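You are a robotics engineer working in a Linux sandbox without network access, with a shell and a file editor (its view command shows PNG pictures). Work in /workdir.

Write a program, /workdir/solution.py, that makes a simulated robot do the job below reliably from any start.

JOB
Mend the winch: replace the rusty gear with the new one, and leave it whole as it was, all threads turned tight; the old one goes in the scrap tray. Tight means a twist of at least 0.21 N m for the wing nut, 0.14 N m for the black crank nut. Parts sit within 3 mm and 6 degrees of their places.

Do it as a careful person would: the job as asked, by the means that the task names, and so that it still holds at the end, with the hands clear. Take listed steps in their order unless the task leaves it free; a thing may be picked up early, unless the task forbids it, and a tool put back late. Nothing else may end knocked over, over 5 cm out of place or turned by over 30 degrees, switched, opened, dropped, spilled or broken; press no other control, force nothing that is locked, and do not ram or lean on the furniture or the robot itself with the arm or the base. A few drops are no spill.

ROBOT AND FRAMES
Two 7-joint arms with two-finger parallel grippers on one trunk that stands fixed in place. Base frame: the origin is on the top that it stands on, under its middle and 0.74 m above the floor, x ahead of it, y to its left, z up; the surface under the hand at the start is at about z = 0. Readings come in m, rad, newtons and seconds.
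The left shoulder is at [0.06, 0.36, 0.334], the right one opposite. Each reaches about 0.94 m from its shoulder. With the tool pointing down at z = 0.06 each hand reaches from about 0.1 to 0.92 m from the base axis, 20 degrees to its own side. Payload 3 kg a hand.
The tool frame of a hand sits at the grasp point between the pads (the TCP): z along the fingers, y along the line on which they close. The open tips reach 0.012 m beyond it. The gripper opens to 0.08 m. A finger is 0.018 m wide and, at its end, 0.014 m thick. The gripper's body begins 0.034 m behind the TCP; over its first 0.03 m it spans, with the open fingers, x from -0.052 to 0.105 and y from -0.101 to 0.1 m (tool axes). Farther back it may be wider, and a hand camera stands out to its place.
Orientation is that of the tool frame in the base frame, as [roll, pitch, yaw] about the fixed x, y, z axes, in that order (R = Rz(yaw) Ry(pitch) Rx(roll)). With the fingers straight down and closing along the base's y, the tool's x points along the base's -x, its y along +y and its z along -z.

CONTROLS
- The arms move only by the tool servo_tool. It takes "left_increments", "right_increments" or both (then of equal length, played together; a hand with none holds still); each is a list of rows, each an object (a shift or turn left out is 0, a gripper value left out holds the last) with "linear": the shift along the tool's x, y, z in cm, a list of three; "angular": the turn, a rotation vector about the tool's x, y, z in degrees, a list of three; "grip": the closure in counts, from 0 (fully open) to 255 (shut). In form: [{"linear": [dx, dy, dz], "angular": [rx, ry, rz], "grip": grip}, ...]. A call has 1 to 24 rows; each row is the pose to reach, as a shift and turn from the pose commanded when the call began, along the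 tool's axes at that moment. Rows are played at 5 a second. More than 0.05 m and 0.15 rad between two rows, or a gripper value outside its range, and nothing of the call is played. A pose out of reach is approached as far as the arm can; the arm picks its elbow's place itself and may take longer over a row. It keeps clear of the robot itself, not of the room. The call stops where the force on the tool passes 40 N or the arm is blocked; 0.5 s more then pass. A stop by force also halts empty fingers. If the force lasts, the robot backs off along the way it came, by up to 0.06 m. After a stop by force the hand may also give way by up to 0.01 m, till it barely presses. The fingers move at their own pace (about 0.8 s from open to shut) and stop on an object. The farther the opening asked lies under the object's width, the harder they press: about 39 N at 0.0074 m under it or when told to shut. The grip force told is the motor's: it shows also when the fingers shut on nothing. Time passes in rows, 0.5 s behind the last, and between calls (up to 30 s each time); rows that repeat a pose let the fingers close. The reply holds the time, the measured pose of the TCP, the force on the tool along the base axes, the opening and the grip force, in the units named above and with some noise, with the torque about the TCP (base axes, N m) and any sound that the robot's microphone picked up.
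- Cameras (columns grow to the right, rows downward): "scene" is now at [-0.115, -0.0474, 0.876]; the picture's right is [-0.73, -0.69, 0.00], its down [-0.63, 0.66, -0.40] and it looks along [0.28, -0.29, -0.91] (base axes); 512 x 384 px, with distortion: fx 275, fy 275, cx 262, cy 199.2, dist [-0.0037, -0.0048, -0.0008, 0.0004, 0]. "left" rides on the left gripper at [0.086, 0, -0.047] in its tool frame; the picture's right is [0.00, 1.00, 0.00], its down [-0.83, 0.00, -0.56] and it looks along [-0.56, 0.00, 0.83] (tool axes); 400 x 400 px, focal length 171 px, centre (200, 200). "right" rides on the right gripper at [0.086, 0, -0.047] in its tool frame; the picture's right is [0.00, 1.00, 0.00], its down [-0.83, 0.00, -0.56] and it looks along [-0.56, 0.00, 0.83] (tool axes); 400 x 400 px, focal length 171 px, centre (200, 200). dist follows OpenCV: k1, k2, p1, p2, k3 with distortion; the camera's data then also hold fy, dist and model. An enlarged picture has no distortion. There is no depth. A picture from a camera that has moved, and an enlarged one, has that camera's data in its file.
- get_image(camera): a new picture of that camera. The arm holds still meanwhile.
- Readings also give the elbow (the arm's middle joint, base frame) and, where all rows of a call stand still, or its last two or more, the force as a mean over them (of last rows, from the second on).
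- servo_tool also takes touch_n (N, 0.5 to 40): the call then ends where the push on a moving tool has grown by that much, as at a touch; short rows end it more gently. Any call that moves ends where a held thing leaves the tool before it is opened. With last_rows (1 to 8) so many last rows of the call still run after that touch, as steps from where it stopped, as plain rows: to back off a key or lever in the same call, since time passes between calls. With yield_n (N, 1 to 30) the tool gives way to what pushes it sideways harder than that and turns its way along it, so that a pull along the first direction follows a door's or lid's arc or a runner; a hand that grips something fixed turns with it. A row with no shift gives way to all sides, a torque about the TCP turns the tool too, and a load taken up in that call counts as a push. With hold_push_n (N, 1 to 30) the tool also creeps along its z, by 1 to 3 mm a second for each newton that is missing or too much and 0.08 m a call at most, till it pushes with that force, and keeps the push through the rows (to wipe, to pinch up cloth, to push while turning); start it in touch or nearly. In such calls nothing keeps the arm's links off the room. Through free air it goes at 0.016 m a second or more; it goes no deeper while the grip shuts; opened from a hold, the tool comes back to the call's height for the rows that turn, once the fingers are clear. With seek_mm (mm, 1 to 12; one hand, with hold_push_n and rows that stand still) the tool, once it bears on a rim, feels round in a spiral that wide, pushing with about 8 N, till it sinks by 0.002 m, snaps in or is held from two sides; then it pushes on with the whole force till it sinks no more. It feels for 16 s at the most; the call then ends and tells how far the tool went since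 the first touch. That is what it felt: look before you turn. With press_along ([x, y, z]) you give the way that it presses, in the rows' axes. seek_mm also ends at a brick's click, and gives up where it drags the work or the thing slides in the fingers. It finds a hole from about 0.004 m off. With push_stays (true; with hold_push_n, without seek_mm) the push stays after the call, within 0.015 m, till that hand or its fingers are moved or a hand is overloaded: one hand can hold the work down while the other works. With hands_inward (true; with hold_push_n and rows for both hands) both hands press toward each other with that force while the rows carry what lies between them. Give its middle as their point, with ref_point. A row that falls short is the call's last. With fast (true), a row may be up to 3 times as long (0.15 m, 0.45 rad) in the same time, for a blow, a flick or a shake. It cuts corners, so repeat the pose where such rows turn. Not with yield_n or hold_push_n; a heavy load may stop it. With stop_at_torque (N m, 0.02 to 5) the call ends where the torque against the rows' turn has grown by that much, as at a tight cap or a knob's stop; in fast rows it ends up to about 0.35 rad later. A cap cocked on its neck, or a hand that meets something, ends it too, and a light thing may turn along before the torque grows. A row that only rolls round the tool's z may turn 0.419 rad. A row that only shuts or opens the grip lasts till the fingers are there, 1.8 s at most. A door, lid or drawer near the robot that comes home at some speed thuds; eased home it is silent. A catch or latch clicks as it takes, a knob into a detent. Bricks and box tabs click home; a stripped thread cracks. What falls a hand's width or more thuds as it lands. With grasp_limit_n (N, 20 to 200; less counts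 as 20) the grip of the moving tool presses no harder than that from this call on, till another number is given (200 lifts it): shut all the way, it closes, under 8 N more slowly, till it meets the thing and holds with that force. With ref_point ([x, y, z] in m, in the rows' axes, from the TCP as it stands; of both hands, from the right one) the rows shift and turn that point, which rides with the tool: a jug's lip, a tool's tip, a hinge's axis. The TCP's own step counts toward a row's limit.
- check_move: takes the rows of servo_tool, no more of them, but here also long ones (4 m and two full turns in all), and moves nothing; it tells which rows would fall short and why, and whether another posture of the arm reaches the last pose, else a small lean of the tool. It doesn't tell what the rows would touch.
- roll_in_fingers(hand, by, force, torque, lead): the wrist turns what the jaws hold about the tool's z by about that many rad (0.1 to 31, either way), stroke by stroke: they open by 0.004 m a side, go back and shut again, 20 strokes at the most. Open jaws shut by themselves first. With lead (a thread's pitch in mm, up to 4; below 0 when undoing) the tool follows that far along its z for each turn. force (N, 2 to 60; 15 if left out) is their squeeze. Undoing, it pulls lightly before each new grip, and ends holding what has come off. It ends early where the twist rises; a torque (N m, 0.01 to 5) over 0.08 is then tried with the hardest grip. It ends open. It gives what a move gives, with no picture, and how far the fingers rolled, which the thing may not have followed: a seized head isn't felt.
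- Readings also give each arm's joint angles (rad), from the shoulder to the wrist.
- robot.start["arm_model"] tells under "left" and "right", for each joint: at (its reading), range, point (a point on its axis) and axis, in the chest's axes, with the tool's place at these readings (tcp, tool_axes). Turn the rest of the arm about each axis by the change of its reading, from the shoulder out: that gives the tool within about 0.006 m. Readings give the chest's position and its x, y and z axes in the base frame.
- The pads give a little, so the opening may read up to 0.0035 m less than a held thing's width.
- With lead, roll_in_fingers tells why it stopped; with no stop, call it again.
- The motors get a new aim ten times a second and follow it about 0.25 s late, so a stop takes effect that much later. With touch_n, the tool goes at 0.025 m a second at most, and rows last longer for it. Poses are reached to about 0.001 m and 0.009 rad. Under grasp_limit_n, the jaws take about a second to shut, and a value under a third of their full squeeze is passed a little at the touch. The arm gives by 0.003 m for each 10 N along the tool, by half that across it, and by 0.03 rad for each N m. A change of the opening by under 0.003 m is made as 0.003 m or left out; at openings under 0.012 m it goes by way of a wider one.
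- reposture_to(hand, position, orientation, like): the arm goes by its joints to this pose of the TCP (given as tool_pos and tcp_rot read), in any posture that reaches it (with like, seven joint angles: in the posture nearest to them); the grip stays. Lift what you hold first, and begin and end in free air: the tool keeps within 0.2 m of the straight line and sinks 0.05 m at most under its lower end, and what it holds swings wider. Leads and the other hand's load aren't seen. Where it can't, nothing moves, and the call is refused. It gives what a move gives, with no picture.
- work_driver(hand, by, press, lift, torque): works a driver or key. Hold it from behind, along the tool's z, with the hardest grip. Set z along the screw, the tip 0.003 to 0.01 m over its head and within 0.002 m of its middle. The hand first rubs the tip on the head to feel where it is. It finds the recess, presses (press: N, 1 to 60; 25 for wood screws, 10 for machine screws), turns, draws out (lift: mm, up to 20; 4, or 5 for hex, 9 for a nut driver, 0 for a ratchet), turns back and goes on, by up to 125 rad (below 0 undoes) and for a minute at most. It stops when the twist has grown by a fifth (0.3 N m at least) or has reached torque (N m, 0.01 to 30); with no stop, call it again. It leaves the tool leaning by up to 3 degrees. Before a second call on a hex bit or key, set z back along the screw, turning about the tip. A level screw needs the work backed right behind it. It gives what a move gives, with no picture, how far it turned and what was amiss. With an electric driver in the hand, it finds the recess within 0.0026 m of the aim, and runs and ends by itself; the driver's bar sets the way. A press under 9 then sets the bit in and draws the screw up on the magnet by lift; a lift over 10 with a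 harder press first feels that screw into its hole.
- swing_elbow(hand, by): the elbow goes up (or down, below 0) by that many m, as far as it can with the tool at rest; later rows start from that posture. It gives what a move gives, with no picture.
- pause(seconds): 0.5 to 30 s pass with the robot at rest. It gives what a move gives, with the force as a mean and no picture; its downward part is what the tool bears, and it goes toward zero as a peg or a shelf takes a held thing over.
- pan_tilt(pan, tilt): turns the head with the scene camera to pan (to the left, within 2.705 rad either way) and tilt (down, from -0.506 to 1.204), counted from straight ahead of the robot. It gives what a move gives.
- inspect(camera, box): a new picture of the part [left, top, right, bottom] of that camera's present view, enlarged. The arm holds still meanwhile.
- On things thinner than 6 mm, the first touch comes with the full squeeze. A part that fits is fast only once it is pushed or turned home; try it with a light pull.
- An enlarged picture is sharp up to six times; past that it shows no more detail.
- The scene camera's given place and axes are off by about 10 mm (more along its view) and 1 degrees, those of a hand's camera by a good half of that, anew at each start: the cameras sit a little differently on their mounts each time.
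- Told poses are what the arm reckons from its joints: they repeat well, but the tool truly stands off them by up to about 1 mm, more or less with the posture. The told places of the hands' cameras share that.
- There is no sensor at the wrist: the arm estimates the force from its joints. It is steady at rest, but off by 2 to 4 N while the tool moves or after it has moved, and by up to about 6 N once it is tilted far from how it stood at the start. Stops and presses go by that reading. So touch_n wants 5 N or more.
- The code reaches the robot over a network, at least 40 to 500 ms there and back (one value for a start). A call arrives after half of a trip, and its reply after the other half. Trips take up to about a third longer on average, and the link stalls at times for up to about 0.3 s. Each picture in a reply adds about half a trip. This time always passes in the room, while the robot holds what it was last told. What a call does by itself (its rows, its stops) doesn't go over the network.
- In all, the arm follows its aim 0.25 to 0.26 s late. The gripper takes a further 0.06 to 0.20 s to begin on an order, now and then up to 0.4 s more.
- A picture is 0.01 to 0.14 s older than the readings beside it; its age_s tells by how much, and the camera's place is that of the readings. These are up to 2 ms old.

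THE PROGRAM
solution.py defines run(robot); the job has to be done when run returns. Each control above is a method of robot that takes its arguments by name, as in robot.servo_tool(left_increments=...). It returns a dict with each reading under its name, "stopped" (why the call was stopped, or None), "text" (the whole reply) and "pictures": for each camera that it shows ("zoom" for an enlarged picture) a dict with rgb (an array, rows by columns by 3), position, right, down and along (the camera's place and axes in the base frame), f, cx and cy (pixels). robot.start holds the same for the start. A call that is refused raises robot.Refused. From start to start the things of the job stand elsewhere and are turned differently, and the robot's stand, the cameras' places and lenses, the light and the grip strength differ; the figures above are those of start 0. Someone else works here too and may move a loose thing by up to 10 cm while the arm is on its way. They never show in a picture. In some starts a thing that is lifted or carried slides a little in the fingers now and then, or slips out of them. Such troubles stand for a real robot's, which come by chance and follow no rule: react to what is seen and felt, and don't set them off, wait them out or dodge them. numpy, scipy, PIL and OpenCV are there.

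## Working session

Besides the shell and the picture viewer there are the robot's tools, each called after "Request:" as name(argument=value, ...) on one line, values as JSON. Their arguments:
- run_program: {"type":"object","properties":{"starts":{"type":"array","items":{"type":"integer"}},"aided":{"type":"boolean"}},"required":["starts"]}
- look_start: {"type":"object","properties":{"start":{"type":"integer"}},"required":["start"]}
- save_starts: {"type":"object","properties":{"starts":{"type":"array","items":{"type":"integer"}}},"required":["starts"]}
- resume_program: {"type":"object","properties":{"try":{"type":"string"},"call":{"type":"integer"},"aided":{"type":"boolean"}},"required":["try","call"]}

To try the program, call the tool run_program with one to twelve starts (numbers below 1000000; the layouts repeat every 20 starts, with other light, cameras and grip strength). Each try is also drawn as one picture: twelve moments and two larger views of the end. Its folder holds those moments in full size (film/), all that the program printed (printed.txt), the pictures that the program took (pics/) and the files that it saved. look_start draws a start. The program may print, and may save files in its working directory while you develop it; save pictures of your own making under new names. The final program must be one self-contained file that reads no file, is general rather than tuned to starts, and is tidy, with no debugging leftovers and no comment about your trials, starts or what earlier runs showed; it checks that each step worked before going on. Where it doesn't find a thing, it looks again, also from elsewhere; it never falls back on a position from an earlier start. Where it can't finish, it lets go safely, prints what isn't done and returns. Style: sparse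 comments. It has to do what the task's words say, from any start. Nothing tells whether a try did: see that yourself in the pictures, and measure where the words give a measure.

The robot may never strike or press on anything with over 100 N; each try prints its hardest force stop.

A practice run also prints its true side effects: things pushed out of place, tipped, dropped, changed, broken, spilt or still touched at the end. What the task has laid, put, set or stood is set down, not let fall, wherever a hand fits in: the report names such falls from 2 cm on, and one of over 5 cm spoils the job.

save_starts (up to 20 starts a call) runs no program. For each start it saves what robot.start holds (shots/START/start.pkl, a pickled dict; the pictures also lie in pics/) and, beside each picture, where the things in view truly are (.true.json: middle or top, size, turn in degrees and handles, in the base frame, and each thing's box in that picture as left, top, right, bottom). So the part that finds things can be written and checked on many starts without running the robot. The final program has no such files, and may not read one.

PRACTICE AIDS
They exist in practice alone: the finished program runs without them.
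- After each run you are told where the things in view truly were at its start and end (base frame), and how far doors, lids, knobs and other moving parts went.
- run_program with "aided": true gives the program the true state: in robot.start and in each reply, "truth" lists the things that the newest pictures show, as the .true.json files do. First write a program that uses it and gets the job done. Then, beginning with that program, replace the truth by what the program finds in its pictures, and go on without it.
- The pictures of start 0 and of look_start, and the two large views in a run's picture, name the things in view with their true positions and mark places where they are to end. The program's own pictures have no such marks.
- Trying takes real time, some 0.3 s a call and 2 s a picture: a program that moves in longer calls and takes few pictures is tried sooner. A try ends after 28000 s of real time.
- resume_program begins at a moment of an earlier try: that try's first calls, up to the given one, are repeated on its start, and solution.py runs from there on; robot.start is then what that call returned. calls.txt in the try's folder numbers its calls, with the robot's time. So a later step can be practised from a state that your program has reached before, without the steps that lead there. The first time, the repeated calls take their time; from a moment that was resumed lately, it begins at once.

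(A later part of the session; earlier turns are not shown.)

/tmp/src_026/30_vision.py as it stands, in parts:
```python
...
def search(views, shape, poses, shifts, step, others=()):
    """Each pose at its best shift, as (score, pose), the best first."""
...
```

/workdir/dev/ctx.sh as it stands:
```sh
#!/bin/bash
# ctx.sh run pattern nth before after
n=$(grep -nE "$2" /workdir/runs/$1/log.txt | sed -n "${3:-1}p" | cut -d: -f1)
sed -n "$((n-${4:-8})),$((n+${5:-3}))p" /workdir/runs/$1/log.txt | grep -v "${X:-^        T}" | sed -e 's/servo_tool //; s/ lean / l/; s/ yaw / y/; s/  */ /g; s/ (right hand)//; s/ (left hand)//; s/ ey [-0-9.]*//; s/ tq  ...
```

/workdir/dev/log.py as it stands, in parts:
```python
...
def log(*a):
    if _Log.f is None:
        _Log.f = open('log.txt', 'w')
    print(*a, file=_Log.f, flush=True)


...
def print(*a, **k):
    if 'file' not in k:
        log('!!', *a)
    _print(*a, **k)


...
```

View /tmp/m.png

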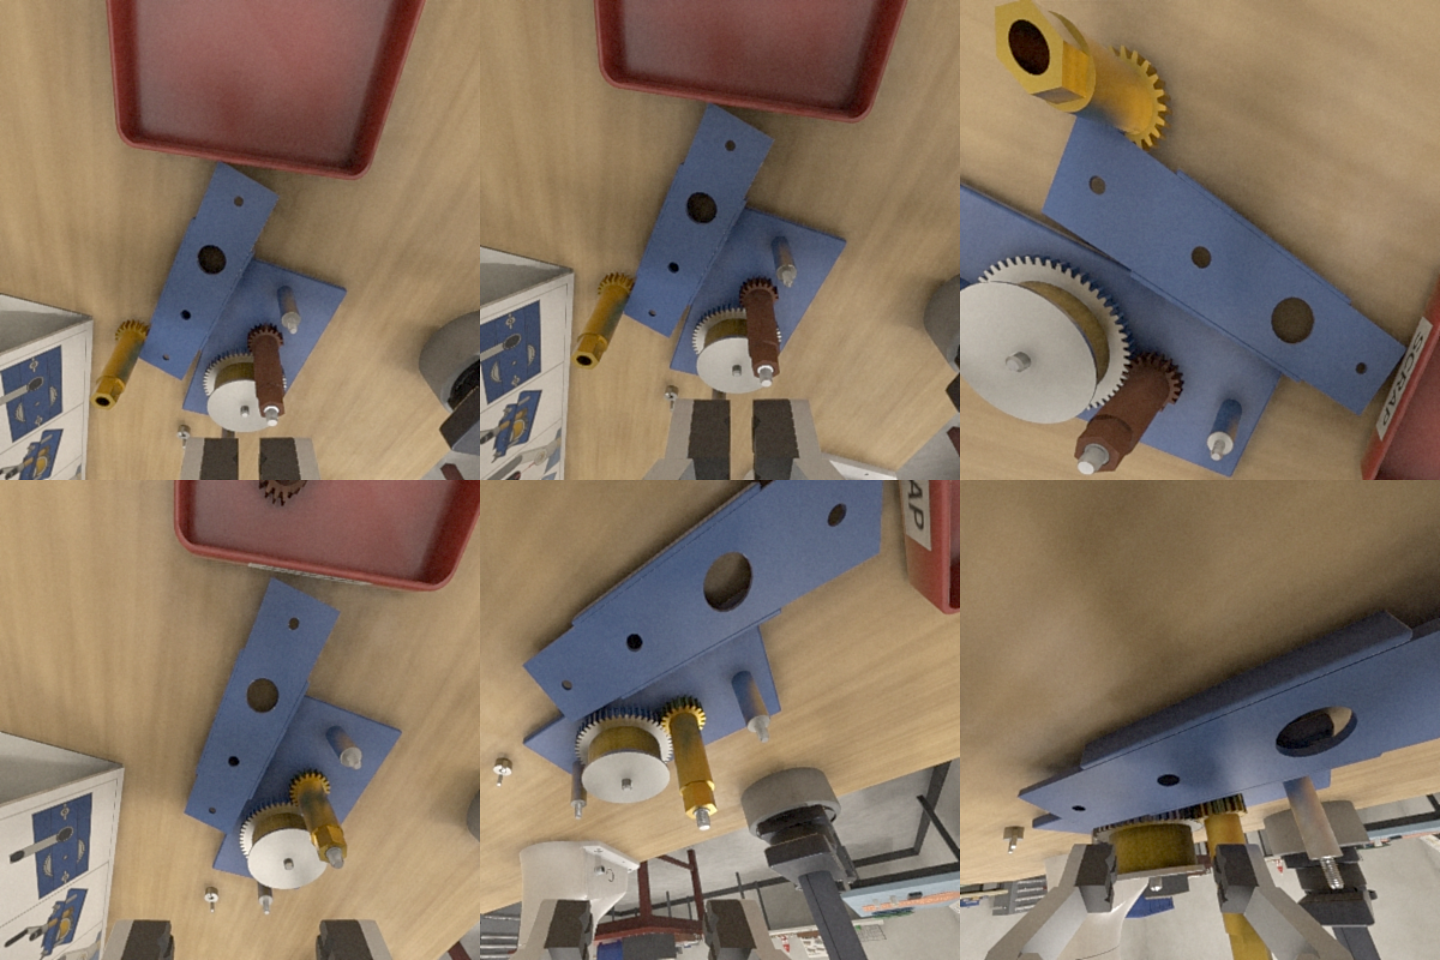

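```bash
cd /workdir; grep -n 'oil' runs/035_start178/printed.txt | head; grep -nE '^== step|^!!|limit at' runs/035_start178/log.txt | cut -c1-200; dev/ctx.sh 035_start178 'limit at' 1 8 3; echo; dev/ctx.sh 035_start178 'limit at' 2 8 3
```

```text
1:== step 1 survey after call 0
43:== step 2 make_room after call 32
75:== step 3 outer after call 52
105:== step 4 take_off black nut after call 70
162:  #110 servo_tool right=11 touch=6 t242 [189.7 -79.6 16.4] yaw 90.1 lean 0.0 f[-0. -1. -1.] tq -0.17 w 28.6 q3 -0.13 q7 0.02 q2 0.30 ey -0.21 STOP row 10 (right hand): the force on the tool passed
168:== step 5 take_off crank after call 114
206:== step 6 take_off wing nut after call 132
312:== step 7 take_off wing nut after call 207
416:== step 8 take_off cover plate after call 283
462:== step 9 scrap after call 310
545:== step 10 put_on new gear after call 364
657:== step 11 put_on cover plate after call 444
710:== step 12 screw_on wing nut after call 477
745:  #500 servo_tool right=3 touch=5 t828 [205.1 11.9 87.9] yaw -156.2 lean 0.1 f[-1. -2. -0.] tq -0.14 w 2.4 q3 0.95 q7 -1.95 q2 0.24 ey -0.28 STOP row 3 (right hand): the force on the tool passed i
816:== step 13 screw_on wing nut after call 568
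927:== step 14 put_on crank after call 663
979:== step 15 screw_on black nut after call 694
1063:== step 16 put_back after call 763
1096:== step 17 make_way after call 781
1104:!! The winch is mended.
1105:!! steps 17
 nominal q 0.90 [189.6 -80.4 28.0] y90.1 l0.1
 match n132 [189.6 -80.1 27.9] y90.1 l0.0 q 0.90 (0.3s)
 hold [0.0 0.0 15.5] y0.0 l0.0 slid False change [0. 0. 0.] [0. 0. 0.] world [189.6 -80.6 27.9] yaw 90.0 lean 0.1
 #109 right=1 t240 [189.6 -80.6 43.4] y90.0 l0.0 f[-0. -1. -0.] w 28.6 q3 0.11 q2 0.17
 #110 right=11 touch=6 t242 [189.7 -79.6 16.4] y90.1 l0.0 f[-0. -1. -1.] w 28.6 q3 -0.13 q2 0.30 STOP row 10:  limit at 40 N 
 #111 right=1 t243 [189.7 -79.6 16.3] y90.1 l0.0 f[-0. -1. -1.] w 42.6 q3 -0.13 q2 0.30
 #112 right=1 t244 [189.5 -79.8 45.9] y90.1 l0.1 f[-1. -1. -0.] w 42.6 q3 0.15 q2 0.16

 #495 right=1 t823 [205.7 12.9 113.6] y-156.2 l0.1 f[-1. -1. -0.] w 2.3 q3 1.23 q2 0.13
 > trace_held right
 #497 inspect camer=right box=[140, 209, 262, 331]
 nominal q 0.81 [205.3 12.8 89.8] y-156.2 l0.2
 match n298 [204.7 12.5 89.0] y-156.4 l1.3 q 0.79 (0.1s)
 hold [-0.5 -0.0 23.8] y0.0 l0.0 slid False change [-0. -0. 0.] [0. 0. 0.] world [205.2 12.7 89.8] yaw -156.2 lean 0.1
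 #498 right=4 touch=6 t826 [205.0 12.8 102.0] y-156.2 l0.1 f[-1. -1. 0.] w 2.3 q3 1.09 q2 0.18
 #499 right=3 touch=6 t827 [204.5 12.3 91.9] y-156.2 l0.1 f[-1. -1. 0.] w 2.3 q3 0.99 q2 0.23
 #500 right=3 touch=5 t828 [205.1 11.9 87.9] y-156.2 l0.1 f[-1. -2. -0.] w 2.4 q3 0.95 q2 0.24 STOP row 3:  limit at 40 N 
 #501 right=17 t832 [204.0 11.5 87.3] y24.1 l0.3 f[-0. -8. 4.] w 2.4 q3 0.44 q2 0.14
```

```bash
cd /workdir; grep -nE '^== step|^!!' runs/035_start173/log.txt | cut -c1-200; X='^ *T \|match\|inspect' dev/ctx.sh 035_start173 'winding' 1 40 12; echo; grep -nE '^== step|^!!' runs/035_start163/log.txt;  X='xxx' dev/ctx.sh 035_start163 'not where' 1 10 12;  X='xxx' dev/ctx.sh 035_start163 'not where' 2 10 8
```

```text
1:== step 1 survey after call 0
44:== step 2 make_room after call 35
73:== step 3 outer after call 53
97:== step 4 take_off black nut after call 67
165:== step 5 take_off crank after call 115
201:== step 6 take_off wing nut after call 135
288:!! Trying again: the right arm keeps winding up
308:!! Trying again: the right arm keeps winding up
327:!! Trying again: the right arm keeps winding up
363:== step 7 take_off wing nut after call 239
457:== step 8 take_off cover plate after call 304
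497:== step 9 scrap after call 328
532:== step 10 put_on new gear after call 349
569:== step 11 put_on cover plate after call 372
614:== step 12 screw_on wing nut after call 402
716:== step 13 screw_on wing nut after call 489
834:== step 14 put_on crank after call 587
886:== step 15 screw_on black nut after call 621
957:== step 16 put_back after call 678
958:== step 17 make_way after call 678
968:!! The winch is mended.
969:!! steps 17
 #175 right=1 t384 [223.4 -3.4 88.4] y-159.3 l0.4 f[ 2. -1. 0.] w 2.4 q3 2.50 q2 -0.14
 #176 right=1 t385 [223.4 -3.4 88.4] y-159.3 l0.4 f[ 2. -0. 0.] w 18.4 q3 2.50 q2 -0.14
 > grasp right wing nut 
 #177 right=2 t386 [224.0 -3.1 135.2] y-159.4 l0.5 f[ 1. -0. 0.] w 18.4 q3 2.35 q2 0.07
 #178 right=15 t390 [379.1 89.0 350.9] y99.3 l0.5 f[3. 0. 1.] w 18.4 q3 2.08 q2 0.00
 #179 reposture_to hand=right posit=[0.37992569920513597, 0.0873785276341556, 0.35000000000000003] like=[0.95, 0.0, 0.0, 2.0, 0.0, 1.13, -0.7853981633974483] orien=[-3.1415926535897927, 0.0,
 #180 right=13 t397 [223.6 -2.8 135.8] y20.5 l0.1 f[ 1. -1. 1.] w 18.4 q3 2.02 q2 0.12
 > trace_fitted wing nut
 #183 right=1 t400 [221.9 -3.8 135.3] y20.6 l0.1 f[3. 0. 1.] w 18.4 q3 2.02 q2 0.12
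 #184 right=14 touch=8 t404 [221.8 -3.5 87.6] y20.6 l0.0 f[1. 0. 2.] w 18.4 q3 2.23 q2 -0.20
 #185 right=1 t405 [222.2 -3.9 87.3] y20.5 l0.0 f[ 2. -2. 3.] w 2.4 q3 2.23 q2 -0.20
 #186 right=10 t408 [223.3 -3.2 88.3] y-159.4 l0.1 f[1. 0. 1.] w 2.4 q3 2.47 q2 -0.14
 #187 right=2 t408 [223.3 -3.3 91.1] y-159.6 l0.1 f[1. 1. 2.] w 2.4 q3 2.45 q2 -0.13
 #188 right=2 t410 [223.3 -3.1 93.0] y-159.6 l0.1 f[0. 0. 2.] w 2.4 q3 2.44 q2 -0.12
 > lift right wing nut
 #189 right=4 touch=12 t411 [223.4 -3.6 111.6] y-159.6 l0.1 f[ 2. -0. -0.] w 2.4 q3 2.36 q2 -0.04
 > park wing nut 
 > choose wing nut 
 plan ('right', '[0.0 0.0 24.0] y0.0 l0.0', '[430.0 -260.0 0.0] yaw 60.0 lean 0.0')
 > set_down right 
 #190 right=1 t412 [223.2 -3.8 113.5] y-159.6 l0.1 f[ 1. -1. -1.] w 2.4 q3 2.36 q2 -0.02
 #191 right=15 t416 [381.0 86.8 349.5] y99.6 l0.0 f[ 1. -0. -1.] w 2.4 q3 1.98 q2 0.01
 #192 reposture_to hand=right posit=[0.37992569920513597, 0.0873785276341556, 0.35000000000000003] like=[0.95, 0.0, 0.0, 2.0, 0.0, 1.13, -0.7853981633974483] orien=[-3.1415926535897927, 0.0,
 #193 right=5 t422 [391.6 -0.1 241.9] y92.5 l0.1 f[2. 1. 2.] w 2.4 q3 2.45 q2 0.07
 #194 right=6 t423 [379.1 87.6 349.6] y99.1 l0.1 f[ 1. -0. 0.] w 2.4 q3 2.43 q2 0.01
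 #195 reposture_to hand=right posit=[0.37992569920513597, 0.0873785276341556, 0.35000000000000003] like=[0.95, 0.0, 0.0, 2.0, 0.0, 1.13, -0.7853981633974483] orien=[-3.1415926535897927, 0.0,
 #196 right=5 t430 [391.6 0.5 241.7] y92.2 l0.1 f[2. 0. 2.] w 2.4 q3 2.31 q2 0.07
 #197 right=6 t432 [379.4 87.0 350.3] y99.2 l0.1 f[ 2. -1. 1.] w 2.4 q3 2.29 q2 0.01
 #198 reposture_to hand=right posit=[0.37992569920513597, 0.0873785276341556, 0.35000000000000003] like=[0.95, 0.0, 0.0, 2.0, 0.0, 1.13, -0.7853981633974483] orien=[3.141592653589793, 0.0, -
 #199 right=5 t438 [392.4 0.8 240.9] y92.2 l0.0 f[1. 0. 2.] w 2.4 q3 2.17 q2 0.08
!! Trying again: the right arm keeps winding up
 > recover
 > lift right wing nut
 #200 right=4 touch=12 t439 [393.2 0.8 259.8] y92.2 l0.0 f[2. 0. 1.] w 2.4 q3 2.23 q2 0.12
 > park wing nut 
 > choose wing nut 
 plan ('right', '[0.0 0.0 24.0] y0.0 l0.0', '[370.0 -320.0 0.0] yaw 60.0 lean 0.0')
 > set_down right 
 #201 right=5 t441 [380.5 87.9 350.9] y99.7 l0.1 f[ 1. -1. 1.] w 2.4 q3 2.20 q2 0.01
 #202 reposture_to hand=right posit=[0.37992569920513597, 0.0873785276341556, 0.35000000000000003] like=[0.95, 0.0, 0.0, 2.0, 0.0, 1.13, -0.7853981633974483] orien=[3.141592653589793, 0.0, -
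 #203 right=6 t447 [377.1 -14.8 225.1] y94.2 l0.2 f[1. 1. 2.] w 2.4 q3 2.15 q2 0.14
 #204 right=6 t449 [379.7 87.1 350.4] y99.2 l0.0 f[2. 0. 1.] w 2.4 q3 2.10 q2 0.01

1:== step 1 survey after call 0
45:== step 2 make_room after call 31
73:!! Trying again: the winch is not where it was
100:== step 3 outer after call 65
127:== step 4 take_off black nut after call 82
193:== step 5 take_off crank after call 131
228:== step 6 take_off wing nut after call 148
316:== step 7 take_off wing nut after call 212
405:== step 8 take_off cover plate after call 275
445:== step 9 scrap after call 299
483:== step 10 put_on new gear after call 322
521:== step 11 put_on cover plate after call 346
567:== step 12 screw_on wing nut after call 377
666:== step 13 screw_on wing nut after call 463
774:== step 14 put_on crank after call 555
790:!! Trying again: the crank is not where it was
864:== step 15 screw_on black nut after call 603
942:== step 16 put_back after call 667
978:== step 17 make_way after call 687
984:!! The winch is mended.
985:!! steps 17
 #45 left_=1 t97 [399.0 80.7 88.9] y-35.5 l34.4 f[ 2. 2. -2.] w 60.0 q3 0.56 q2 0.50
 #47 inspect camer=left box=[64, 0, 400, 336]
 T winch frame [0.331, 0.132, 0.055] y-35.0 t0 z0.0
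 T winch cover plate [0.331, 0.132, 0.06] y-35.0 t0 z0.054
 T winch crank [0.375, 0.144, 0.106] y-35.0 t2 z0.08
 T wing nut [0.269, 0.176, 0.067] y-35.0 t0 z0.058 & [0.393, 0.088, 0.067] y-35.0 t0 z0.058
 T black crank nut [0.355, 0.115, 0.108] y-35.0 t0 z0.1
 T rusty gear [0.355, 0.115, 0.056] y-35.0 t0 z0.012
 match n3034 [331.1 131.9 -0.9] y-35.5 l0.2 q 0.45 (0.9s)
 match n3034 [331.0 132.0 -0.9] y-35.6 l0.2 q 0.45 (1.2s)
!! Trying again: the winch is not where it was
 > recover
 #48 left_=1 t101 [399.0 80.6 88.9] y-35.5 l34.5 f[ 2. 2. -2.] w 65.9 q3 0.56 q2 0.50
 #49 left_=2 t102 [398.7 80.3 134.9] y-35.5 l34.4 f[ 2. 2. -3.] w 65.9 q3 0.59 q2 0.40
 > find winch
 #50 left_=9 t104 [334.2 129.8 200.4] y-85.3 l0.3 f[-1. -0. 0.] w 65.9 q3 0.53 q2 -0.40
 #51 swing_elbow hand=left by=0.2 t105 [334.7 129.8 200.1] y-85.1 l0.2 f[-1. 0. -1.] w 65.9 q3 0.27 q2 -0.36
 > guesses left winch 0.1200
 #53 inspect camer=left box=[19, 0, 382, 363]
 #55 inspect camer=left box=[23, 0, 380, 357]
 match n3034 [331.2 131.1 0.0] y-36.0 l0.0 q 0.70 (2.9s)
 #57 inspect camer=left box=[0, 0, 400, 400]
 match n3034 [331.1 131.1 0.0] y-36.0 l0.0 q 0.73 (2.6s)
 #558 swing_elbow hand=right by=0.2 t1021 [410.7 -38.8 135.0] y90.6 l0.1 f[-1. 1. -2.] w 44.5 q3 -0.52 q2 0.16
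 T wing nut [0.269, 0.175, 0.067] y-1.0 t0 z0.058 & [0.394, 0.087, 0.067] y-21.0 t0 z0.058
 #560 inspect camer=right box=[83, 105, 238, 260]
 match n440 [410.5 -39.9 0.0] y-89.7 l0.0 q 0.81 (0.2s)
 #561 right=1 t1023 [410.7 -38.8 135.0] y90.6 l0.1 f[-1. 1. -2.] w 44.5 q3 -0.52 q2 0.16
 #562 right=4 t1026 [411.5 -39.3 44.6] y90.2 l0.1 f[-1. 0. -3.] w 44.5 q3 -0.36 q2 0.43
 #564 inspect camer=right box=[0, 129, 265, 394]
 T winch crank [0.36, -0.035, 0.024] y-90.0 t0 z0.0
 match n440 [403.9 -31.1 0.0] y-72.4 l0.0 q 0.13 (0.2s)
 match n440 [394.1 -25.1 0.0] y-61.9 l0.0 q 0.20 (0.2s)
!! Trying again: the crank is not where it was
 > recover
 #565 right=1 t1028 [411.2 -39.4 44.4] y90.2 l0.1 f[-1. 0. -3.] w 50.5 q3 -0.36 q2 0.43
 #566 right=4 t1030 [410.6 -39.5 134.9] y90.2 l0.0 f[-0. -1. -3.] w 50.5 q3 -0.59 q2 0.17
 > find crank
 #567 right=3 t1032 [408.9 -39.6 199.1] y87.6 l0.1 f[-1. -0. -4.] w 50.5 q3 -0.63 q2 -0.02
 #568 swing_elbow hand=right by=0.2 t1032 [408.9 -39.6 199.1] y87.6 l0.1 f[-1. -0. -4.] w 50.5 q3 -0.63 q2 -0.02
 > on_seat right crank
 > guesses right crank 0.1200
```

```bash
cd /workdir; grep reposture runs/035_start173/log.txt | sed 's/.*\] t\([0-9]\)/t\1/' | cut -c1-260 | head -8; python3 - <<'E'
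import re,numpy as np
for l in open('runs/035_start178/log.txt'):
    if l.startswith('== step') or 'plan (' in l: print(l.strip()[:120])
    m=re.search(r'#(\d+) (\w+) (\w+).* t(\d+) \[(.*?)\] yaw (\S+) lean (\S+) f(\[.*?\])',l)
    if m:
        p=np.array(m[5].split(),float)
        if np.hypot(p[0]-480,p[1]-130)<215: print('   ',m[1],m[2],m[3],m[4],p,m[6],m[7],m[8])
E
```

```text
t120 [379.8 87.1 350.0] yaw 99.2 lean 0.3 f[1. 1. 3.] tq -0.02 w 39.8 q3 0.37 q7 -0.79 q2 -0.01 ey -0.30
t394 [379.8 87.5 350.0] yaw 99.5 lean 0.1 f[2. 1. 1.] tq -0.01 w 18.4 q3 2.07 q7 -0.78 q2 0.01 ey -0.30
t420 [380.2 87.1 350.1] yaw 99.6 lean 0.0 f[ 2.  0. -0.] tq -0.07 w 2.4 q3 2.58 q7 -0.79 q2 0.01 ey -0.29
t428 [380.3 87.3 349.7] yaw 99.6 lean 0.1 f[0. 1. 2.] tq -0.04 w 2.4 q3 2.43 q7 -0.78 q2 0.01 ey -0.29
t436 [379.6 87.7 349.6] yaw 99.2 lean 0.3 f[ 1. -1.  1.] tq 0.05 w 2.4 q3 2.28 q7 -0.78 q2 0.01 ey -0.29
t446 [380.0 87.7 349.5] yaw 99.7 lean 0.1 f[1. 0. 1.] tq 0.00 w 2.4 q3 2.20 q7 -0.79 q2 0.01 ey -0.30
t454 [379.9 87.4 349.5] yaw 99.2 lean 0.1 f[ 2. -0.  0.] tq 0.01 w 2.4 q3 2.10 q7 -0.77 q2 0.01 ey -0.30
t462 [380.2 87.3 350.2] yaw 99.5 lean 0.0 f[ 2. -2. -0.] tq -0.06 w 2.4 q3 2.47 q7 -0.78 q2 0.01 ey -0.29
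== step 1 survey after call 0
    1 servo_tool left_ 1 [478.1 -81.  329.7] -0.0 0.1 [-0. -0. -0.]
    3 servo_tool left_ 6 [310.2 102.  329.3] -90.2 0.4 [ 1. -0.  0.]
    6 servo_tool left_ 9 [332.  179.2 329.8] -54.4 0.2 [-0. -1.  0.]
    7 servo_tool left_ 10 [361.5 254.1 329.7] -17.2 0.1 [ 1. -1.  0.]
== step 2 make_room after call 32
plan ('left', '[83.0 0.0 59.0] yaw 180.0 lean 28.6', '[270.4 56.0 -0.0] yaw 35.4 lean 0.0')
    47 servo_tool left_ 102 [329.2 106.9  58.3] -143.0 29.2 [-15.  -4.   3.]
    48 servo_tool left_ 103 [334.8 103.9  58.2] -144.9 29.1 [-9. -2.  4.]
    49 servo_tool left_ 104 [334.9 103.9  58.2] -144.9 29.1 [ 0. -1.  1.]
    50 servo_tool left_ 105 [337.4 104.8  88.5] -144.5 28.5 [ 2. -1. -1.]
== step 3 outer after call 52
    53 servo_tool left_ 108 [337.9 104.7 134.3] -144.4 28.5 [ 1. -1. -1.]
    54 servo_tool left_ 109 [355.4 181.5 134. ] -118.9 21.8 [-0. -1.  0.]
    55 servo_tool left_ 111 [371.7 258.1 134.5] -91.6 14.5 [1. 1. 0.]
== step 4 take_off black nut after call 70
    71 servo_tool right 145 [289.   70.6 145.5] 27.3 0.1 [ 1. -0. -1.]
    72 servo_tool right 146 [291.3  72.8 145.4] 5.1 0.1 [-2. -1. -0.]
    75 servo_tool right 149 [291.8  72.6 145.5] 5.3 0.1 [-2. -2. -1.]
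    76 servo_tool right 151 [291.9  72.9 115.3] 5.3 0.1 [-0. -1.  0.]
    77 servo_tool right 152 [291.9  73.1 115.5] 5.3 0.1 [-0. -1.  0.]
    78 servo_tool right 155 [289.   72.4 116.1] -163.0 0.2 [-4. -2.  1.]
    79 servo_tool right 159 [290.   72.7 116.2] 16.7 0.1 [ 0. -0.  0.]
    80 servo_tool right 162 [290.9  73.1 116.9] -162.8 0.1 [ 2.  2. -1.]
    81 servo_tool right 166 [289.6  72.3 116.7] 16.8 0.1 [ 1. -0. -1.]
    82 servo_tool right 168 [291.1  72.9 117.3] -162.8 0.0 [ 4. -1. -0.]
    83 servo_tool right 173 [289.9  72.3 117.6] 16.9 0.2 [-1.  0. -1.]
    84 servo_tool right 175 [291.4  72.9 118. ] -163.0 0.0 [ 3. -0.  0.]
    85 servo_tool right 179 [290.2  72.5 118.6] 16.7 0.1 [-0.  1.  1.]
    86 servo_tool right 182 [290.9  73.  119.4] -162.9 0.1 [2. 3. 1.]
    87 servo_tool right 186 [289.7  72.4 118.4] 16.9 0.1 [-1.  0.  0.]
    88 servo_tool right 189 [291.5  73.1 119.1] -163.1 0.1 [ 5. -1. -0.]
    89 servo_tool right 193 [289.9  72.3 119.4] 16.7 0.1 [ 1. -1.  0.]
    90 servo_tool right 195 [291.3  72.7 120.3] -162.7 0.2 [ 2.  1. -0.]
    91 servo_tool right 200 [289.9  72.5 119.7] 16.7 0.1 [ 0.  0. -0.]
    92 servo_tool right 202 [291.4  72.9 120.4] -162.8 0.1 [ 2.  2. -1.]
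    93 servo_tool right 206 [290.1  72.3 120.7] 17.0 0.2 [ 0.  1. -0.]
    94 servo_tool right 209 [291.1  73.  121.2] -162.8 0.0 [ 2.  2. -1.]
    95 servo_tool right 213 [289.8  72.5 120.7] 16.8 0.1 [-0. -2.  0.]
    96 servo_tool right 216 [291.4  73.1 121.3] -162.8 0.1 [ 4. -0. -0.]
    97 servo_tool right 220 [290.3  72.5 121.6] 16.7 0.1 [ 0.  0. -0.]
    98 servo_tool right 222 [291.1  72.8 122.2] -162.9 0.1 [ 4.  1. -1.]
    99 servo_tool right 223 [291.2  72.8 122.2] -163.0 0.1 [ 6.  4. -9.]
    100 servo_tool right 224 [291.2  72.8 122.2] -163.0 0.1 [ 4.  1. -1.]
    101 servo_tool right 228 [290.1  72.4 122.4] 17.0 0.1 [-0.  0. -1.]
    102 servo_tool right 230 [290.9  72.4 123.4] -162.9 0.2 [ 3.  1. -1.]
    103 servo_tool right 232 [290.   72.1 126.5] -163.2 0.2 [ 0. -0. -1.]
    104 servo_tool right 232 [290.2  71.9 128.1] -163.3 0.2 [-0. -0. -1.]
    105 servo_tool right 234 [289.8  72.1 146.4] -163.3 0.2 [-0. -1. -2.]
plan ('right', '[0.0 0.0 15.5] yaw 0.0 lean 0.0', '[190.0 -80.0 0.0] yaw 90.0 lean 0.0')
== step 5 take_off crank after call 114
plan ('right', '[0.0 0.0 18.5] yaw 0.0 lean 0.0', '[390.0 160.0 0.0] yaw 0.0 lean 0.0')
    116 servo_tool right 249 [290.6  72.7 134.7] 34.3 0.2 [-1. -1. -1.]
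    117 swing_elbow hand 250 [290.4  72.4 133.8] 34.5 0.1 [-1. -1. -1.]
    120 servo_tool right 253 [290.5  72.2 134.2] 36.2 0.1 [-1. -0. -1.]
    121 servo_tool right 255 [290.7  72.7 102.1] 36.2 0.1 [-1. -1.  0.]
    122 servo_tool right 257 [290.8  72.8 102.2] 36.1 0.1 [-0. -0.  0.]
    123 servo_tool right 259 [291.1  72.6 145.9] 36.1 0.1 [-1. -0. -2.]
    124 servo_tool right 261 [390.  160.2  47.1] -0.0 0.4 [-0. -1. -1.]
    127 servo_tool right 263 [389.8 159.9  46.6] 0.1 0.4 [-0. -1. -1.]
    128 servo_tool right 266 [390.3 160.3  17.7] 0.1 0.8 [-1. -1.  0.]
    129 servo_tool right 267 [390.4 160.2  17.6] 0.1 0.8 [-0. -0. -0.]
    130 servo_tool right 268 [390.3 159.6  47.7] 0.1 0.2 [ 0.  0. -1.]
== step 6 take_off wing nut after call 132
    133 servo_tool right 271 [389.4 159.6 135.6] 0.1 0.2 [-0. -0. -2.]
    134 servo_tool right 272 [329.2  99.3 135. ] 34.4 0.1 [-1.  1. -1.]
    135 swing_elbow hand 273 [328.8  99.6 135.1] 34.3 0.2 [-1.  1. -1.]
    138 servo_tool right 276 [328.9  99.6 135.1] 35.3 0.2 [-1.  1. -1.]
    139 servo_tool right 280 [328.8  99.7  82.4] 35.3 0.1 [-1.  0.  1.]
    140 servo_tool right 281 [328.9  99.5  82.2] 35.1 0.1 [0. 1. 0.]
    141 servo_tool right 283 [329.2  99.8  82.6] -165.2 0.2 [ 1.  0. -0.]
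    142 servo_tool right 287 [329.5  99.7  82.8] 14.6 0.0 [-1. -1. -1.]
    143 servo_tool right 290 [329.1  99.6  83.8] -136.2 0.1 [-3.  2. -0.]
    144 servo_tool right 293 [329.2  99.2  82.7] 14.7 0.1 [ 0.  0. -0.]
    145 servo_tool right 296 [329.1  99.5  83.8] -136.3 0.2 [-0.  1.  0.]
    146 servo_tool right 300 [329.8  99.2  83.2] 14.7 0.1 [ 1. -0.  0.]
    147 servo_tool right 303 [329.4 100.1  84.2] -136.7 0.4 [-0. -1. -1.]
    148 servo_tool right 307 [329.5  99.6  84.2] 14.7 0.2 [-0.  0. -1.]
    149 servo_tool right 310 [329.2  99.6  85. ] -136.7 0.1 [-2.  2. -0.]
    150 servo_tool right 314 [329.4  99.6  84.9] 14.6 0.2 [ 1. -1.  0.]
    151 servo_tool right 317 [328.9  99.7  85.5] -136.3 0.2 [-2.  1.  1.]
    152 servo_tool right 320 [329.6  99.2  84.6] 14.8 0.3 [ 0. -0.  0.]
    153 servo_tool right 323 [329.1  99.6  86.2] -136.3 0.1 [-2.  1.  2.]
    154 servo_tool right 327 [329.5  99.   85.6] 14.7 0.1 [-0. -1. -0.]
    155 servo_tool right 330 [329.   99.7  86.6] -136.5 0.1 [-0.  1. -1.]
    156 servo_tool right 334 [329.5  99.4  85.5] 14.6 0.1 [-0.  0. -1.]
    157 servo_tool right 336 [329.   99.9  87. ] -136.5 0.1 [-1. -0. -0.]
    158 servo_tool right 340 [329.6  99.   86.8] 14.7 0.1 [-1. -0. -1.]
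    159 servo_tool right 343 [329.2  99.6  87.4] -136.5 0.1 [-0. -1. -1.]
    160 servo_tool right 344 [329.2  99.6  87.4] -136.7 0.1 [-0. -1. -1.]
    161 servo_tool right 345 [329.   99.3 135.2] -136.7 0.1 [ 0. -0. -2.]
    162 servo_tool right 350 [329.6  99.3 134.7] 50.6 0.1 [-1. -1. -0.]
    163 servo_tool right 352 [329.5  99.2 135.1] 14.6 0.2 [ 0. -0. -1.]
    164 swing_elbow hand 353 [329.7  99.2 135.6] 14.7 0.2 [ 0. -0. -1.]
    167 servo_tool right 356 [329.6  99.2 135.4] 13.8 0.2 [ 0. -0. -1.]
    168 servo_tool right 360 [329.6  98.6  86.3] 13.8 0.1 [-0. -0. -0.]
    169 servo_tool right 360 [329.6  99.1  86.4] 13.8 0.2 [-0.  2.  0.]
    170 servo_tool right 363 [329.2  99.2  87. ] -164.9 0.3 [ 2. -4. -0.]
    171 servo_tool right 364 [329.1  99.2  87.1] -164.9 0.3 [ 3. -1. -8.]
    172 servo_tool right 365 [329.1  99.3  87. ] -164.9 0.3 [ 2. -4. -0.]
    173 servo_tool right 366 [329.1  99.3  87. ] -164.6 0.3 [-1. -1. -0.]
    174 servo_tool right 367 [328.8  99.4 134.7] -165.2 0.3 [ 0. -1. -1.]
    175 servo_tool right 372 [329.1  99.6 134.6] 21.6 0.3 [ 0. -1. -1.]
    176 servo_tool right 373 [328.3 100.3 134.3] 14.6 0.2 [ 0. -2. -0.]
    179 servo_tool right 376 [328.6 100.1 134.3] 16.2 0.3 [ 0. -1. -1.]
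    180 servo_tool right 379 [328.7 100.1  87.2] 16.2 0.3 [-1. -1. -1.]
    181 servo_tool right 380 [329.   99.6  87.3] 16.2 0.2 [ 0. -4. -1.]
    182 servo_tool right 383 [329.3  99.8  87.9] -165.1 0.0 [ 0. -1. -0.]
    183 servo_tool right 384 [329.3  99.7  87.9] -165.3 0.0 [ 1.  2. -8.]
    184 servo_tool right 385 [329.3  99.8  87.9] -165.3 0.0 [-0.  0. -0.]
    185 servo_tool right 387 [329.2  99.8  88.8] -165.3 0.0 [-0. -0. -0.]
    186 servo_tool right 388 [329.   98.8 134.6] -165.3 0.0 [-0. -1. -1.]
    187 servo_tool right 393 [329.1  99.4 135.4] 21.7 0.3 [-0. -0. -1.]
    188 servo_tool right 394 [328.9  99.4 135.1] 14.8 0.3 [-0.  0.  0.]
    191 servo_tool right 397 [329.   99.3 135.2] 14.9 0.3 [-0.  0.  0.]
    192 servo_tool right 400 [329.3  99.4  87.9] 14.9 0.3 [-0. -0.  1.]
    193 servo_tool right 401 [329.3  99.6  88. ] 14.9 0.3 [-0.  0.  1.]
    194 servo_tool right 404 [329.1  99.3  88.4] -165.2 0.3 [-1. -1. -0.]
    195 servo_tool right 405 [328.7  99.2  91.2] -165.4 0.3 [-1. -1. -0.]
    196 servo_tool right 406 [328.8  99.3  93.3] -165.4 0.3 [-1. -1. -1.]
    197 servo_tool right 407 [329.1  99.4 111. ] -165.4 0.3 [-1. -2. -1.]
plan ('right', '[0.0 0.0 24.0] yaw 0.0 lean 0.0', '[270.0 200.0 0.0] yaw 150.0 lean 0.0')
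== step 7 take_off wing nut after call 207
    248 servo_tool right 519 [380.3  87.3 350.5] 99.2 0.1 [-1. -0. -0.]
    249 reposture_to hand 523 [380.   87.7 350. ] 99.4 0.3 [-0. -0. -0.]
    261 servo_tool right 543 [379.5  86.2 350.3] 99.5 0.5 [-1. -0. -2.]
    262 reposture_to hand 547 [379.5  87.4 349.7] 99.7 0.3 [-0. -1. -2.]
plan ('right', '[0.0 0.0 24.0] yaw 0.0 lean 0.0', '[170.0 120.0 0.0] yaw 120.0 lean 0.0')
== step 8 take_off cover plate after call 283
plan ('right', '[-30.0 0.0 15.5] yaw 0.0 lean 0.0', '[350.0 -680.0 0.0] yaw 0.0 lean 0.0')
== step 9 scrap after call 310
plan ('right', '[0.0 0.0 85.0] yaw 90.0 lean 0.0', '[250.0 -100.0 0.0] yaw 0.0 lean 0.0')
    323 servo_tool right 626 [288.3  72.8 137.8] 125.3 0.3 [ 0. -1. -1.]
    324 servo_tool right 627 [289.7  71.5 134.9] 125.3 0.4 [-0. -0. -1.]
    327 servo_tool right 629 [289.7  71.5 134.9] 125.8 0.3 [-0. -0. -1.]
    328 servo_tool right 632 [289.9  71.9  97. ] 125.8 0.3 [-1. -2. -0.]
    329 servo_tool right 633 [290.   71.9  97. ] 125.8 0.3 [-0. -1. -0.]
    330 servo_tool right 638 [289.7  70.9 212. ] 125.8 0.3 [-1. -0. -3.]
plan ('right', '[0.0 0.0 87.3] yaw 90.0 lean 18.9', '[199.1 -564.4 4.0] yaw -142.7 lean 0.0')
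== step 10 put_on new gear after call 364
plan ('left', '[0.0 0.0 87.9] yaw -150.0 lean 31.5', '[250.0 -120.0 0.0] yaw 30.0 lean 0.0')
plan ('right', '[0.0 0.0 85.0] yaw 90.0 lean 0.0', '[290.4 72.1 12.0] yaw 34.2 lean 0.0')
    420 servo_tool left_ 718 [327.4 146.5 135.8] -86.7 15.9 [ 1. -1.  1.]
    421 servo_tool left_ 720 [368.6 279.4 169.2] -61.4 7.9 [2. 0. 0.]
    431 servo_tool right 738 [290.8  71.2 217.9] 123.7 0.2 [-0. -0. -4.]
    434 servo_tool right 740 [291.3  71.9 218.5] 124.2 0.4 [ 0.  1. -3.]
    437 servo_tool right 743 [290.9  72.  206.6] 124.2 0.4 [-0.  1. -3.]
    438 servo_tool right 744 [291.   72.1 195.3] 124.2 0.4 [ 0.  0. -3.]
    439 servo_tool right 750 [290.1  71.6 113.2] 124.2 0.4 [-0. -2. -2.]
    440 servo_tool right 752 [290.2  72.1  96.5] 124.2 0.4 [-1. -2. -2.]
    441 servo_tool right 753 [290.2  72.1  96.5] 124.2 0.4 [-1. -2. -0.]
    442 servo_tool right 754 [289.8  71.1 126.3] 124.3 0.4 [-1. -2. -1.]
== step 11 put_on cover plate after call 444
plan ('right', '[-30.0 0.0 15.5] yaw 0.0 lean 0.0', '[266.3 55.6 54.0] yaw 35.2 lean 0.0')
    445 servo_tool right 756 [290.5  72.1 135.1] 124.2 0.4 [-2. -2. -2.]
== step 12 screw_on wing nut after call 477
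plan ('right', '[0.0 0.0 24.0] yaw 0.0 lean 0.0', '[205.0 12.2 58.0] yaw 35.4 lean 0.0')
== step 13 screw_on wing nut after call 568
plan ('right', '[0.0 0.0 24.0] yaw 0.0 lean 0.0', '[328.4 100.2 58.0] yaw 35.4 lean 0.0')
    582 servo_tool right 970 [328.6  99.6 112.8] -165.5 0.4 [ 1. -0.  1.]
    585 servo_tool right 973 [329.1  99.3 112.7] -165.6 0.4 [0. 0. 0.]
    588 servo_tool right 975 [328.8  99.7 101.9] -165.6 0.3 [ 1. -1.  0.]
    589 servo_tool right 977 [329.   99.4  91.2] -165.6 0.3 [ 0. -0. -0.]
    590 servo_tool right 978 [328.7  99.1  89.5] -165.6 0.3 [ 0. -0. -0.]
    591 servo_tool right 982 [329.3  99.3  87. ] 14.6 0.2 [-0. -1. -3.]
    592 servo_tool right 983 [329.3  99.3  87. ] 14.6 0.2 [ 0.  0. -9.]
    593 servo_tool right 984 [329.3  99.3  87. ] 14.6 0.2 [-1. -1. -3.]
    594 servo_tool right 987 [328.3  99.1  87.2] -165.3 0.0 [ 0. -1. -0.]
    595 servo_tool right 990 [328.5  98.9  86.7] -14.3 0.2 [ 1. -0. -0.]
    596 servo_tool right 994 [328.1  98.8  86.3] -165.3 0.1 [-0. -1.  0.]
    597 servo_tool right 997 [328.6  99.   86.3] -14.2 0.1 [ 0. -0. -0.]
    598 servo_tool right 1000 [328.2  99.   86.2] -165.4 0.4 [-1. -2. -0.]
    599 servo_tool right 1003 [328.8  98.9  85.6] -14.4 0.1 [ 1. -0. -0.]
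    600 servo_tool right 1007 [328.7  99.2  85.7] -165.3 0.1 [ 0. -1.  0.]
    601 servo_tool right 1010 [328.7  98.9  85.3] -14.2 0.0 [ 0. -0.  0.]
    602 servo_tool right 1014 [328.6  99.2  85.3] -165.5 0.1 [-1. -1.  0.]
    603 servo_tool right 1016 [328.5  98.8  85.1] -14.1 0.2 [-1.  0. -0.]
    604 servo_tool right 1020 [328.   99.   84.9] -165.6 0.1 [-0. -1.  0.]
    605 servo_tool right 1023 [328.8  99.   84.2] -14.4 0.1 [-0. -0. -1.]
    606 servo_tool right 1027 [329.   98.9  84.4] -165.4 0.1 [-1. -0.  0.]
    607 servo_tool right 1030 [328.   99.1  83.9] -14.5 0.3 [ 2. -1. -1.]
    608 servo_tool right 1033 [328.9  99.2  84.2] -165.5 0.3 [-2. -2.  0.]
    609 servo_tool right 1036 [328.9  98.8  83.2] -14.3 0.2 [-1.  0.  1.]
    610 servo_tool right 1040 [328.5  99.1  83.8] -165.6 0.2 [ 0. -0.  0.]
    611 servo_tool right 1043 [328.8  98.8  82.8] -14.2 0.2 [-1. -2.  0.]
    612 servo_tool right 1046 [328.7  99.3  82.5] -165.5 0.1 [-0.  0. -0.]
    613 servo_tool right 1049 [328.2  99.   82. ] -14.1 0.1 [ 0. -1. -0.]
    614 servo_tool right 1053 [328.9  98.9  82.2] -165.3 0.2 [ 0. -1.  0.]
    615 servo_tool right 1055 [328.6  98.8  82.3] 3.1 0.1 [ 0. -2. -0.]
    616 servo_tool right 1057 [328.3  99.2  81.7] 32.0 0.1 [ 1. -1.  0.]
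    617 servo_tool right 1058 [328.6  98.9  81.7] 31.9 0.1 [ 2. -3. -0.]
    618 servo_tool right 1059 [328.6  98.9  81.6] 20.1 0.1 [ 1. -1. -1.]
    620 servo_tool right 1061 [328.6  98.9  81.6] 20.1 0.1 [ 0. -1. -1.]
    622 servo_tool right 1066 [328.   98.7  82. ] -160.1 0.0 [-1.  0.  0.]
    623 servo_tool right 1067 [328.   98.8  82.1] -160.1 0.0 [-1.  0.  0.]
    624 servo_tool right 1068 [328.   98.9  82. ] -171.5 0.0 [-0.  0. -0.]
    626 servo_tool right 1070 [328.   98.9  82. ] -171.5 0.0 [-1.  0. -0.]
    628 servo_tool right 1073 [328.   98.9  82. ] -171.5 0.0 [-1. -1.  1.]
    629 servo_tool right 1074 [328.   99.1  82. ] 177.8 0.1 [ 1. -0. -1.]
    631 servo_tool right 1076 [328.   99.1  82. ] 177.3 0.1 [ 0. -1. -1.]
    633 servo_tool right 1078 [328.   99.1  82. ] 177.4 0.1 [ 1. -1. -1.]
    634 servo_tool right 1079 [328.1  99.1  82. ] 168.0 0.2 [ 0. -1. -0.]
    636 servo_tool right 1081 [328.   99.2  81.9] 167.4 0.1 [ 0. -1. -0.]
    638 servo_tool right 1084 [328.1  99.2  82. ] 167.7 0.2 [ 1. -1. -0.]
    639 servo_tool right 1085 [328.1  99.2  82. ] 163.0 0.3 [-0. -1.  0.]
    641 servo_tool right 1087 [328.3  99.   81.9] 162.4 0.2 [ 0. -1. -0.]
    643 servo_tool right 1089 [328.4  99.1  81.9] 162.8 0.3 [-0. -1. -0.]
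    644 servo_tool right 1090 [328.4  99.2  81.9] 160.1 0.1 [ 1. -1.  0.]
    646 servo_tool right 1092 [328.4  99.2  81.9] 159.4 0.1 [ 0. -1. -0.]
    648 servo_tool right 1094 [328.4  99.2  81.9] 159.8 0.1 [ 0. -1.  1.]
    649 servo_tool right 1095 [328.4  99.2  81.9] 157.1 0.1 [ 0. -1.  0.]
    651 servo_tool right 1097 [328.4  99.2  81.9] 156.5 0.2 [ 0. -1. -0.]
    653 servo_tool right 1099 [328.4  99.2  81.9] 156.9 0.1 [ 0. -1.  0.]
    654 servo_tool right 1100 [328.4  99.2  81.9] 153.8 0.1 [ 0. -2.  1.]
    656 servo_tool right 1102 [328.4  99.2  81.8] 153.2 0.1 [ 0. -1.  0.]
    658 servo_tool right 1104 [328.4  99.2  81.8] 153.6 0.1 [ 0. -1.  0.]
    659 servo_tool right 1105 [328.4  99.2  81.8] 150.7 0.2 [ 0. -1.  1.]
    661 servo_tool right 1107 [328.4  99.2  81.8] 150.0 0.4 [-0. -1.  0.]
    663 servo_tool right 1109 [328.2  99.1 111.6] 150.1 0.3 [-2.  0.  0.]
== step 14 put_on crank after call 663
plan ('right', '[0.0 0.0 18.5] yaw 0.0 lean 0.0', '[290.7 72.5 83.5] yaw 34.2 lean 0.0')
    664 servo_tool right 1110 [328.6  98.1 134.2] 150.0 0.4 [-1. -1. -1.]
    665 servo_tool right 1111 [328.8  98.9 138.5] 150.0 0.4 [-1. -1. -0.]
    666 servo_tool right 1116 [389.3 159.5 134.5] 0.0 0.2 [-1. -0. -1.]
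    667 swing_elbow hand 1118 [389.  159.5 134.3] 0.2 0.2 [-0. -0. -1.]
    670 servo_tool right 1120 [389.2 159.5 134.2] 0.2 0.3 [-0.  0. -1.]
    671 servo_tool right 1121 [389.8 160.2  43.1] 0.2 0.3 [ 0. -1.  0.]
    674 servo_tool right 1123 [389.6 160.1  43.4] 0.2 0.2 [ 0. -1.  0.]
    675 servo_tool right 1125 [389.4 160.1  18.5] 0.2 0.3 [-0. -1. -0.]
    676 servo_tool right 1127 [389.4 160.3  18.6] 0.2 0.2 [-0. -0.  1.]
    677 servo_tool right 1128 [389.  159.5  36. ] 0.2 0.3 [-0. -1. -2.]
    678 servo_tool right 1129 [389.7 160.1  44.9] 0.2 0.3 [-1. -1. -2.]
    679 servo_tool right 1131 [289.9  71.9 151.5] 34.4 0.3 [ 1. -1. -0.]
    682 servo_tool right 1133 [290.   72.  151.2] 34.2 0.2 [ 1. -1. -0.]
    685 servo_tool right 1136 [290.   72.  139.5] 34.2 0.2 [ 1. -1. -0.]
    686 servo_tool right 1137 [288.8  72.3 130.4] 34.2 0.2 [ 1. -1. -0.]
    687 servo_tool right 1139 [289.7  73.  117.3] 34.3 0.2 [ 1. -0.  1.]
    688 servo_tool right 1144 [289.8  72.3 101.5] 34.3 0.2 [-1. -2.  2.]
    689 servo_tool right 1145 [289.7  72.2 101.5] 34.3 0.2 [-0. -1.  0.]
    690 servo_tool right 1146 [290.1  72.5 101.5] 34.2 0.2 [-0. -2.  0.]
    691 servo_tool right 1147 [290.1  72.4 101.4] 34.2 0.2 [-0. -1. -0.]
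    692 servo_tool right 1148 [289.1  72.3 131.6] 34.2 0.1 [-1. -1. -0.]
== step 15 screw_on black nut after call 694
plan ('right', '[0.0 0.0 15.5] yaw 30.0 lean 0.0', '[290.3 72.6 100.0] yaw 65.2 lean 0.0')
    695 servo_tool right 1151 [289.3  72.2 135.5] 34.2 0.1 [-1. -1. -0.]
    708 servo_tool right 1168 [290.2  72.  148.2] -163.0 0.2 [-1. -1. -0.]
    711 servo_tool right 1170 [290.2  72.  148.7] -163.2 0.1 [-1. -1. -0.]
    714 servo_tool right 1173 [289.8  72.5 137.4] -163.2 0.1 [-0. -1.  0.]
    715 servo_tool right 1174 [289.5  72.5 126.6] -163.2 0.1 [-1. -0. -0.]
    716 servo_tool right 1175 [289.7  72.5 122.8] -163.2 0.1 [-1. -1.  1.]
    717 servo_tool right 1179 [290.7  72.8 122.3] 16.9 0.1 [-2. -2.  3.]
    718 servo_tool right 1180 [290.7  72.8 122.4] 16.8 0.1 [-0.  2. -7.]
    719 servo_tool right 1181 [290.7  72.8 122.4] 16.8 0.1 [-2. -2.  2.]
    720 servo_tool right 1185 [290.6  72.8 122.2] -163.0 0.2 [ 1. -1.  0.]
    721 servo_tool right 1188 [289.9  72.2 121.4] 16.8 0.2 [-3. -3.  0.]
    722 servo_tool right 1192 [291.   72.7 121.8] -163.0 0.1 [ 0. -1.  1.]
    723 servo_tool right 1194 [289.4  72.4 120.9] 16.9 0.2 [-3. -2.  1.]
    724 servo_tool right 1198 [291.1  72.7 121.2] -162.8 0.2 [ 0. -0.  0.]
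    725 servo_tool right 1201 [289.4  72.3 120.6] 16.7 0.1 [-4. -1.  0.]
    726 servo_tool right 1205 [290.8  72.6 120.6] -163.1 0.2 [ 1. -1.  0.]
    727 servo_tool right 1208 [289.5  72.4 119.9] 16.8 0.1 [-5. -0.  0.]
    728 servo_tool right 1212 [290.6  72.7 119.8] -162.8 0.1 [-1.  0.  1.]
    729 servo_tool right 1214 [290.   72.3 119.2] 16.5 0.1 [-2. -4.  0.]
    730 servo_tool right 1218 [290.7  72.5 119.3] -163.1 0.1 [ 0. -2. -0.]
    731 servo_tool right 1221 [289.6  72.2 118.8] 16.7 0.1 [-1. -3.  1.]
    732 servo_tool right 1225 [290.4  72.6 118.8] -163.0 0.3 [ 1. -3. -0.]
    733 servo_tool right 1227 [289.9  72.2 118.2] 16.8 0.2 [-2. -4.  1.]
    734 servo_tool right 1232 [290.8  72.7 118. ] -162.9 0.1 [ 0. -1.  0.]
    735 servo_tool right 1234 [289.5  72.4 117.6] 16.8 0.2 [-2. -3.  1.]
    736 servo_tool right 1238 [290.8  72.7 117.4] -163.0 0.2 [-2. -1.  1.]
    737 servo_tool right 1241 [289.7  72.3 116.8] 16.7 0.1 [-3. -3. -0.]
    738 servo_tool right 1245 [291.1  72.6 117.3] -163.2 0.1 [-0. -1.  1.]
    739 servo_tool right 1247 [289.4  72.1 116.7] 16.7 0.2 [-2. -2.  1.]
    740 servo_tool right 1252 [290.8  72.4 116.6] -163.0 0.2 [-1.  0. -1.]
    741 servo_tool right 1254 [289.8  72.1 115.9] 33.9 0.1 [-2. -2.  2.]
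    742 servo_tool right 1255 [289.8  72.1 115.9] 33.9 0.1 [-2. -2.  2.]
    743 servo_tool right 1256 [289.8  72.2 115.9] 24.8 0.2 [-2. -3.  2.]
    745 servo_tool right 1258 [290.8  73.  116.2] 24.2 0.1 [ 0. -0.  1.]
    747 servo_tool right 1261 [290.9  72.6 116.1] 24.2 0.2 [ 1. -2.  1.]
    748 servo_tool right 1262 [291.   72.5 116.1] 18.6 0.1 [ 0. -1.  0.]
    750 servo_tool right 1264 [290.9  72.5 116.1] 18.1 0.1 [-0. -0.  0.]
    752 servo_tool right 1269 [291.2  72.7 116.2] -162.0 0.3 [ 1. -2. -0.]
    753 servo_tool right 1270 [291.2  72.7 116.2] -162.0 0.3 [ 1. -2. -0.]
    754 servo_tool right 1270 [291.4  72.6 115.7] -165.8 0.2 [ 2. -1. -1.]
    756 servo_tool right 1273 [291.4  72.6 115.7] -166.2 0.2 [ 1. -1. -1.]
    758 servo_tool right 1275 [291.5  72.6 115.7] -166.2 0.2 [ 1. -1. -0.]
    759 servo_tool right 1276 [291.5  72.5 115.7] -168.2 0.2 [ 1. -1. -0.]
    761 servo_tool right 1278 [291.5  72.6 115.7] -168.7 0.1 [ 1. -1. -0.]
    763 servo_tool right 1281 [290.8  72.9 145.7] -168.7 0.2 [-0. -0.  0.]
== step 16 put_back after call 763
plan ('right', '[83.0 0.0 59.0] yaw 0.0 lean 34.4', '[120.4 -144.0 -0.0] yaw -10.4 lean 0.0')
    764 servo_tool right 1287 [334.5 103.7 135.3] 35.0 34.4 [ 0. -0. -1.]
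    767 servo_tool right 1290 [335.7 103.6 135.2] 35.0 34.5 [ 0. -0. -1.]
    768 servo_tool right 1290 [335.3 104.   84.8] 35.0 34.5 [-0. -0. -0.]
    771 servo_tool right 1293 [335.1 103.8  84.8] 34.9 34.5 [-0. -0. -1.]
    772 servo_tool right 1295 [334.9 103.6  58.4] 34.9 34.5 [ 0.  0. -0.]
    773 servo_tool right 1297 [335.1 103.9  58.3] 35.0 34.4 [-2.  2.  0.]
== step 17 make_way after call 781
```

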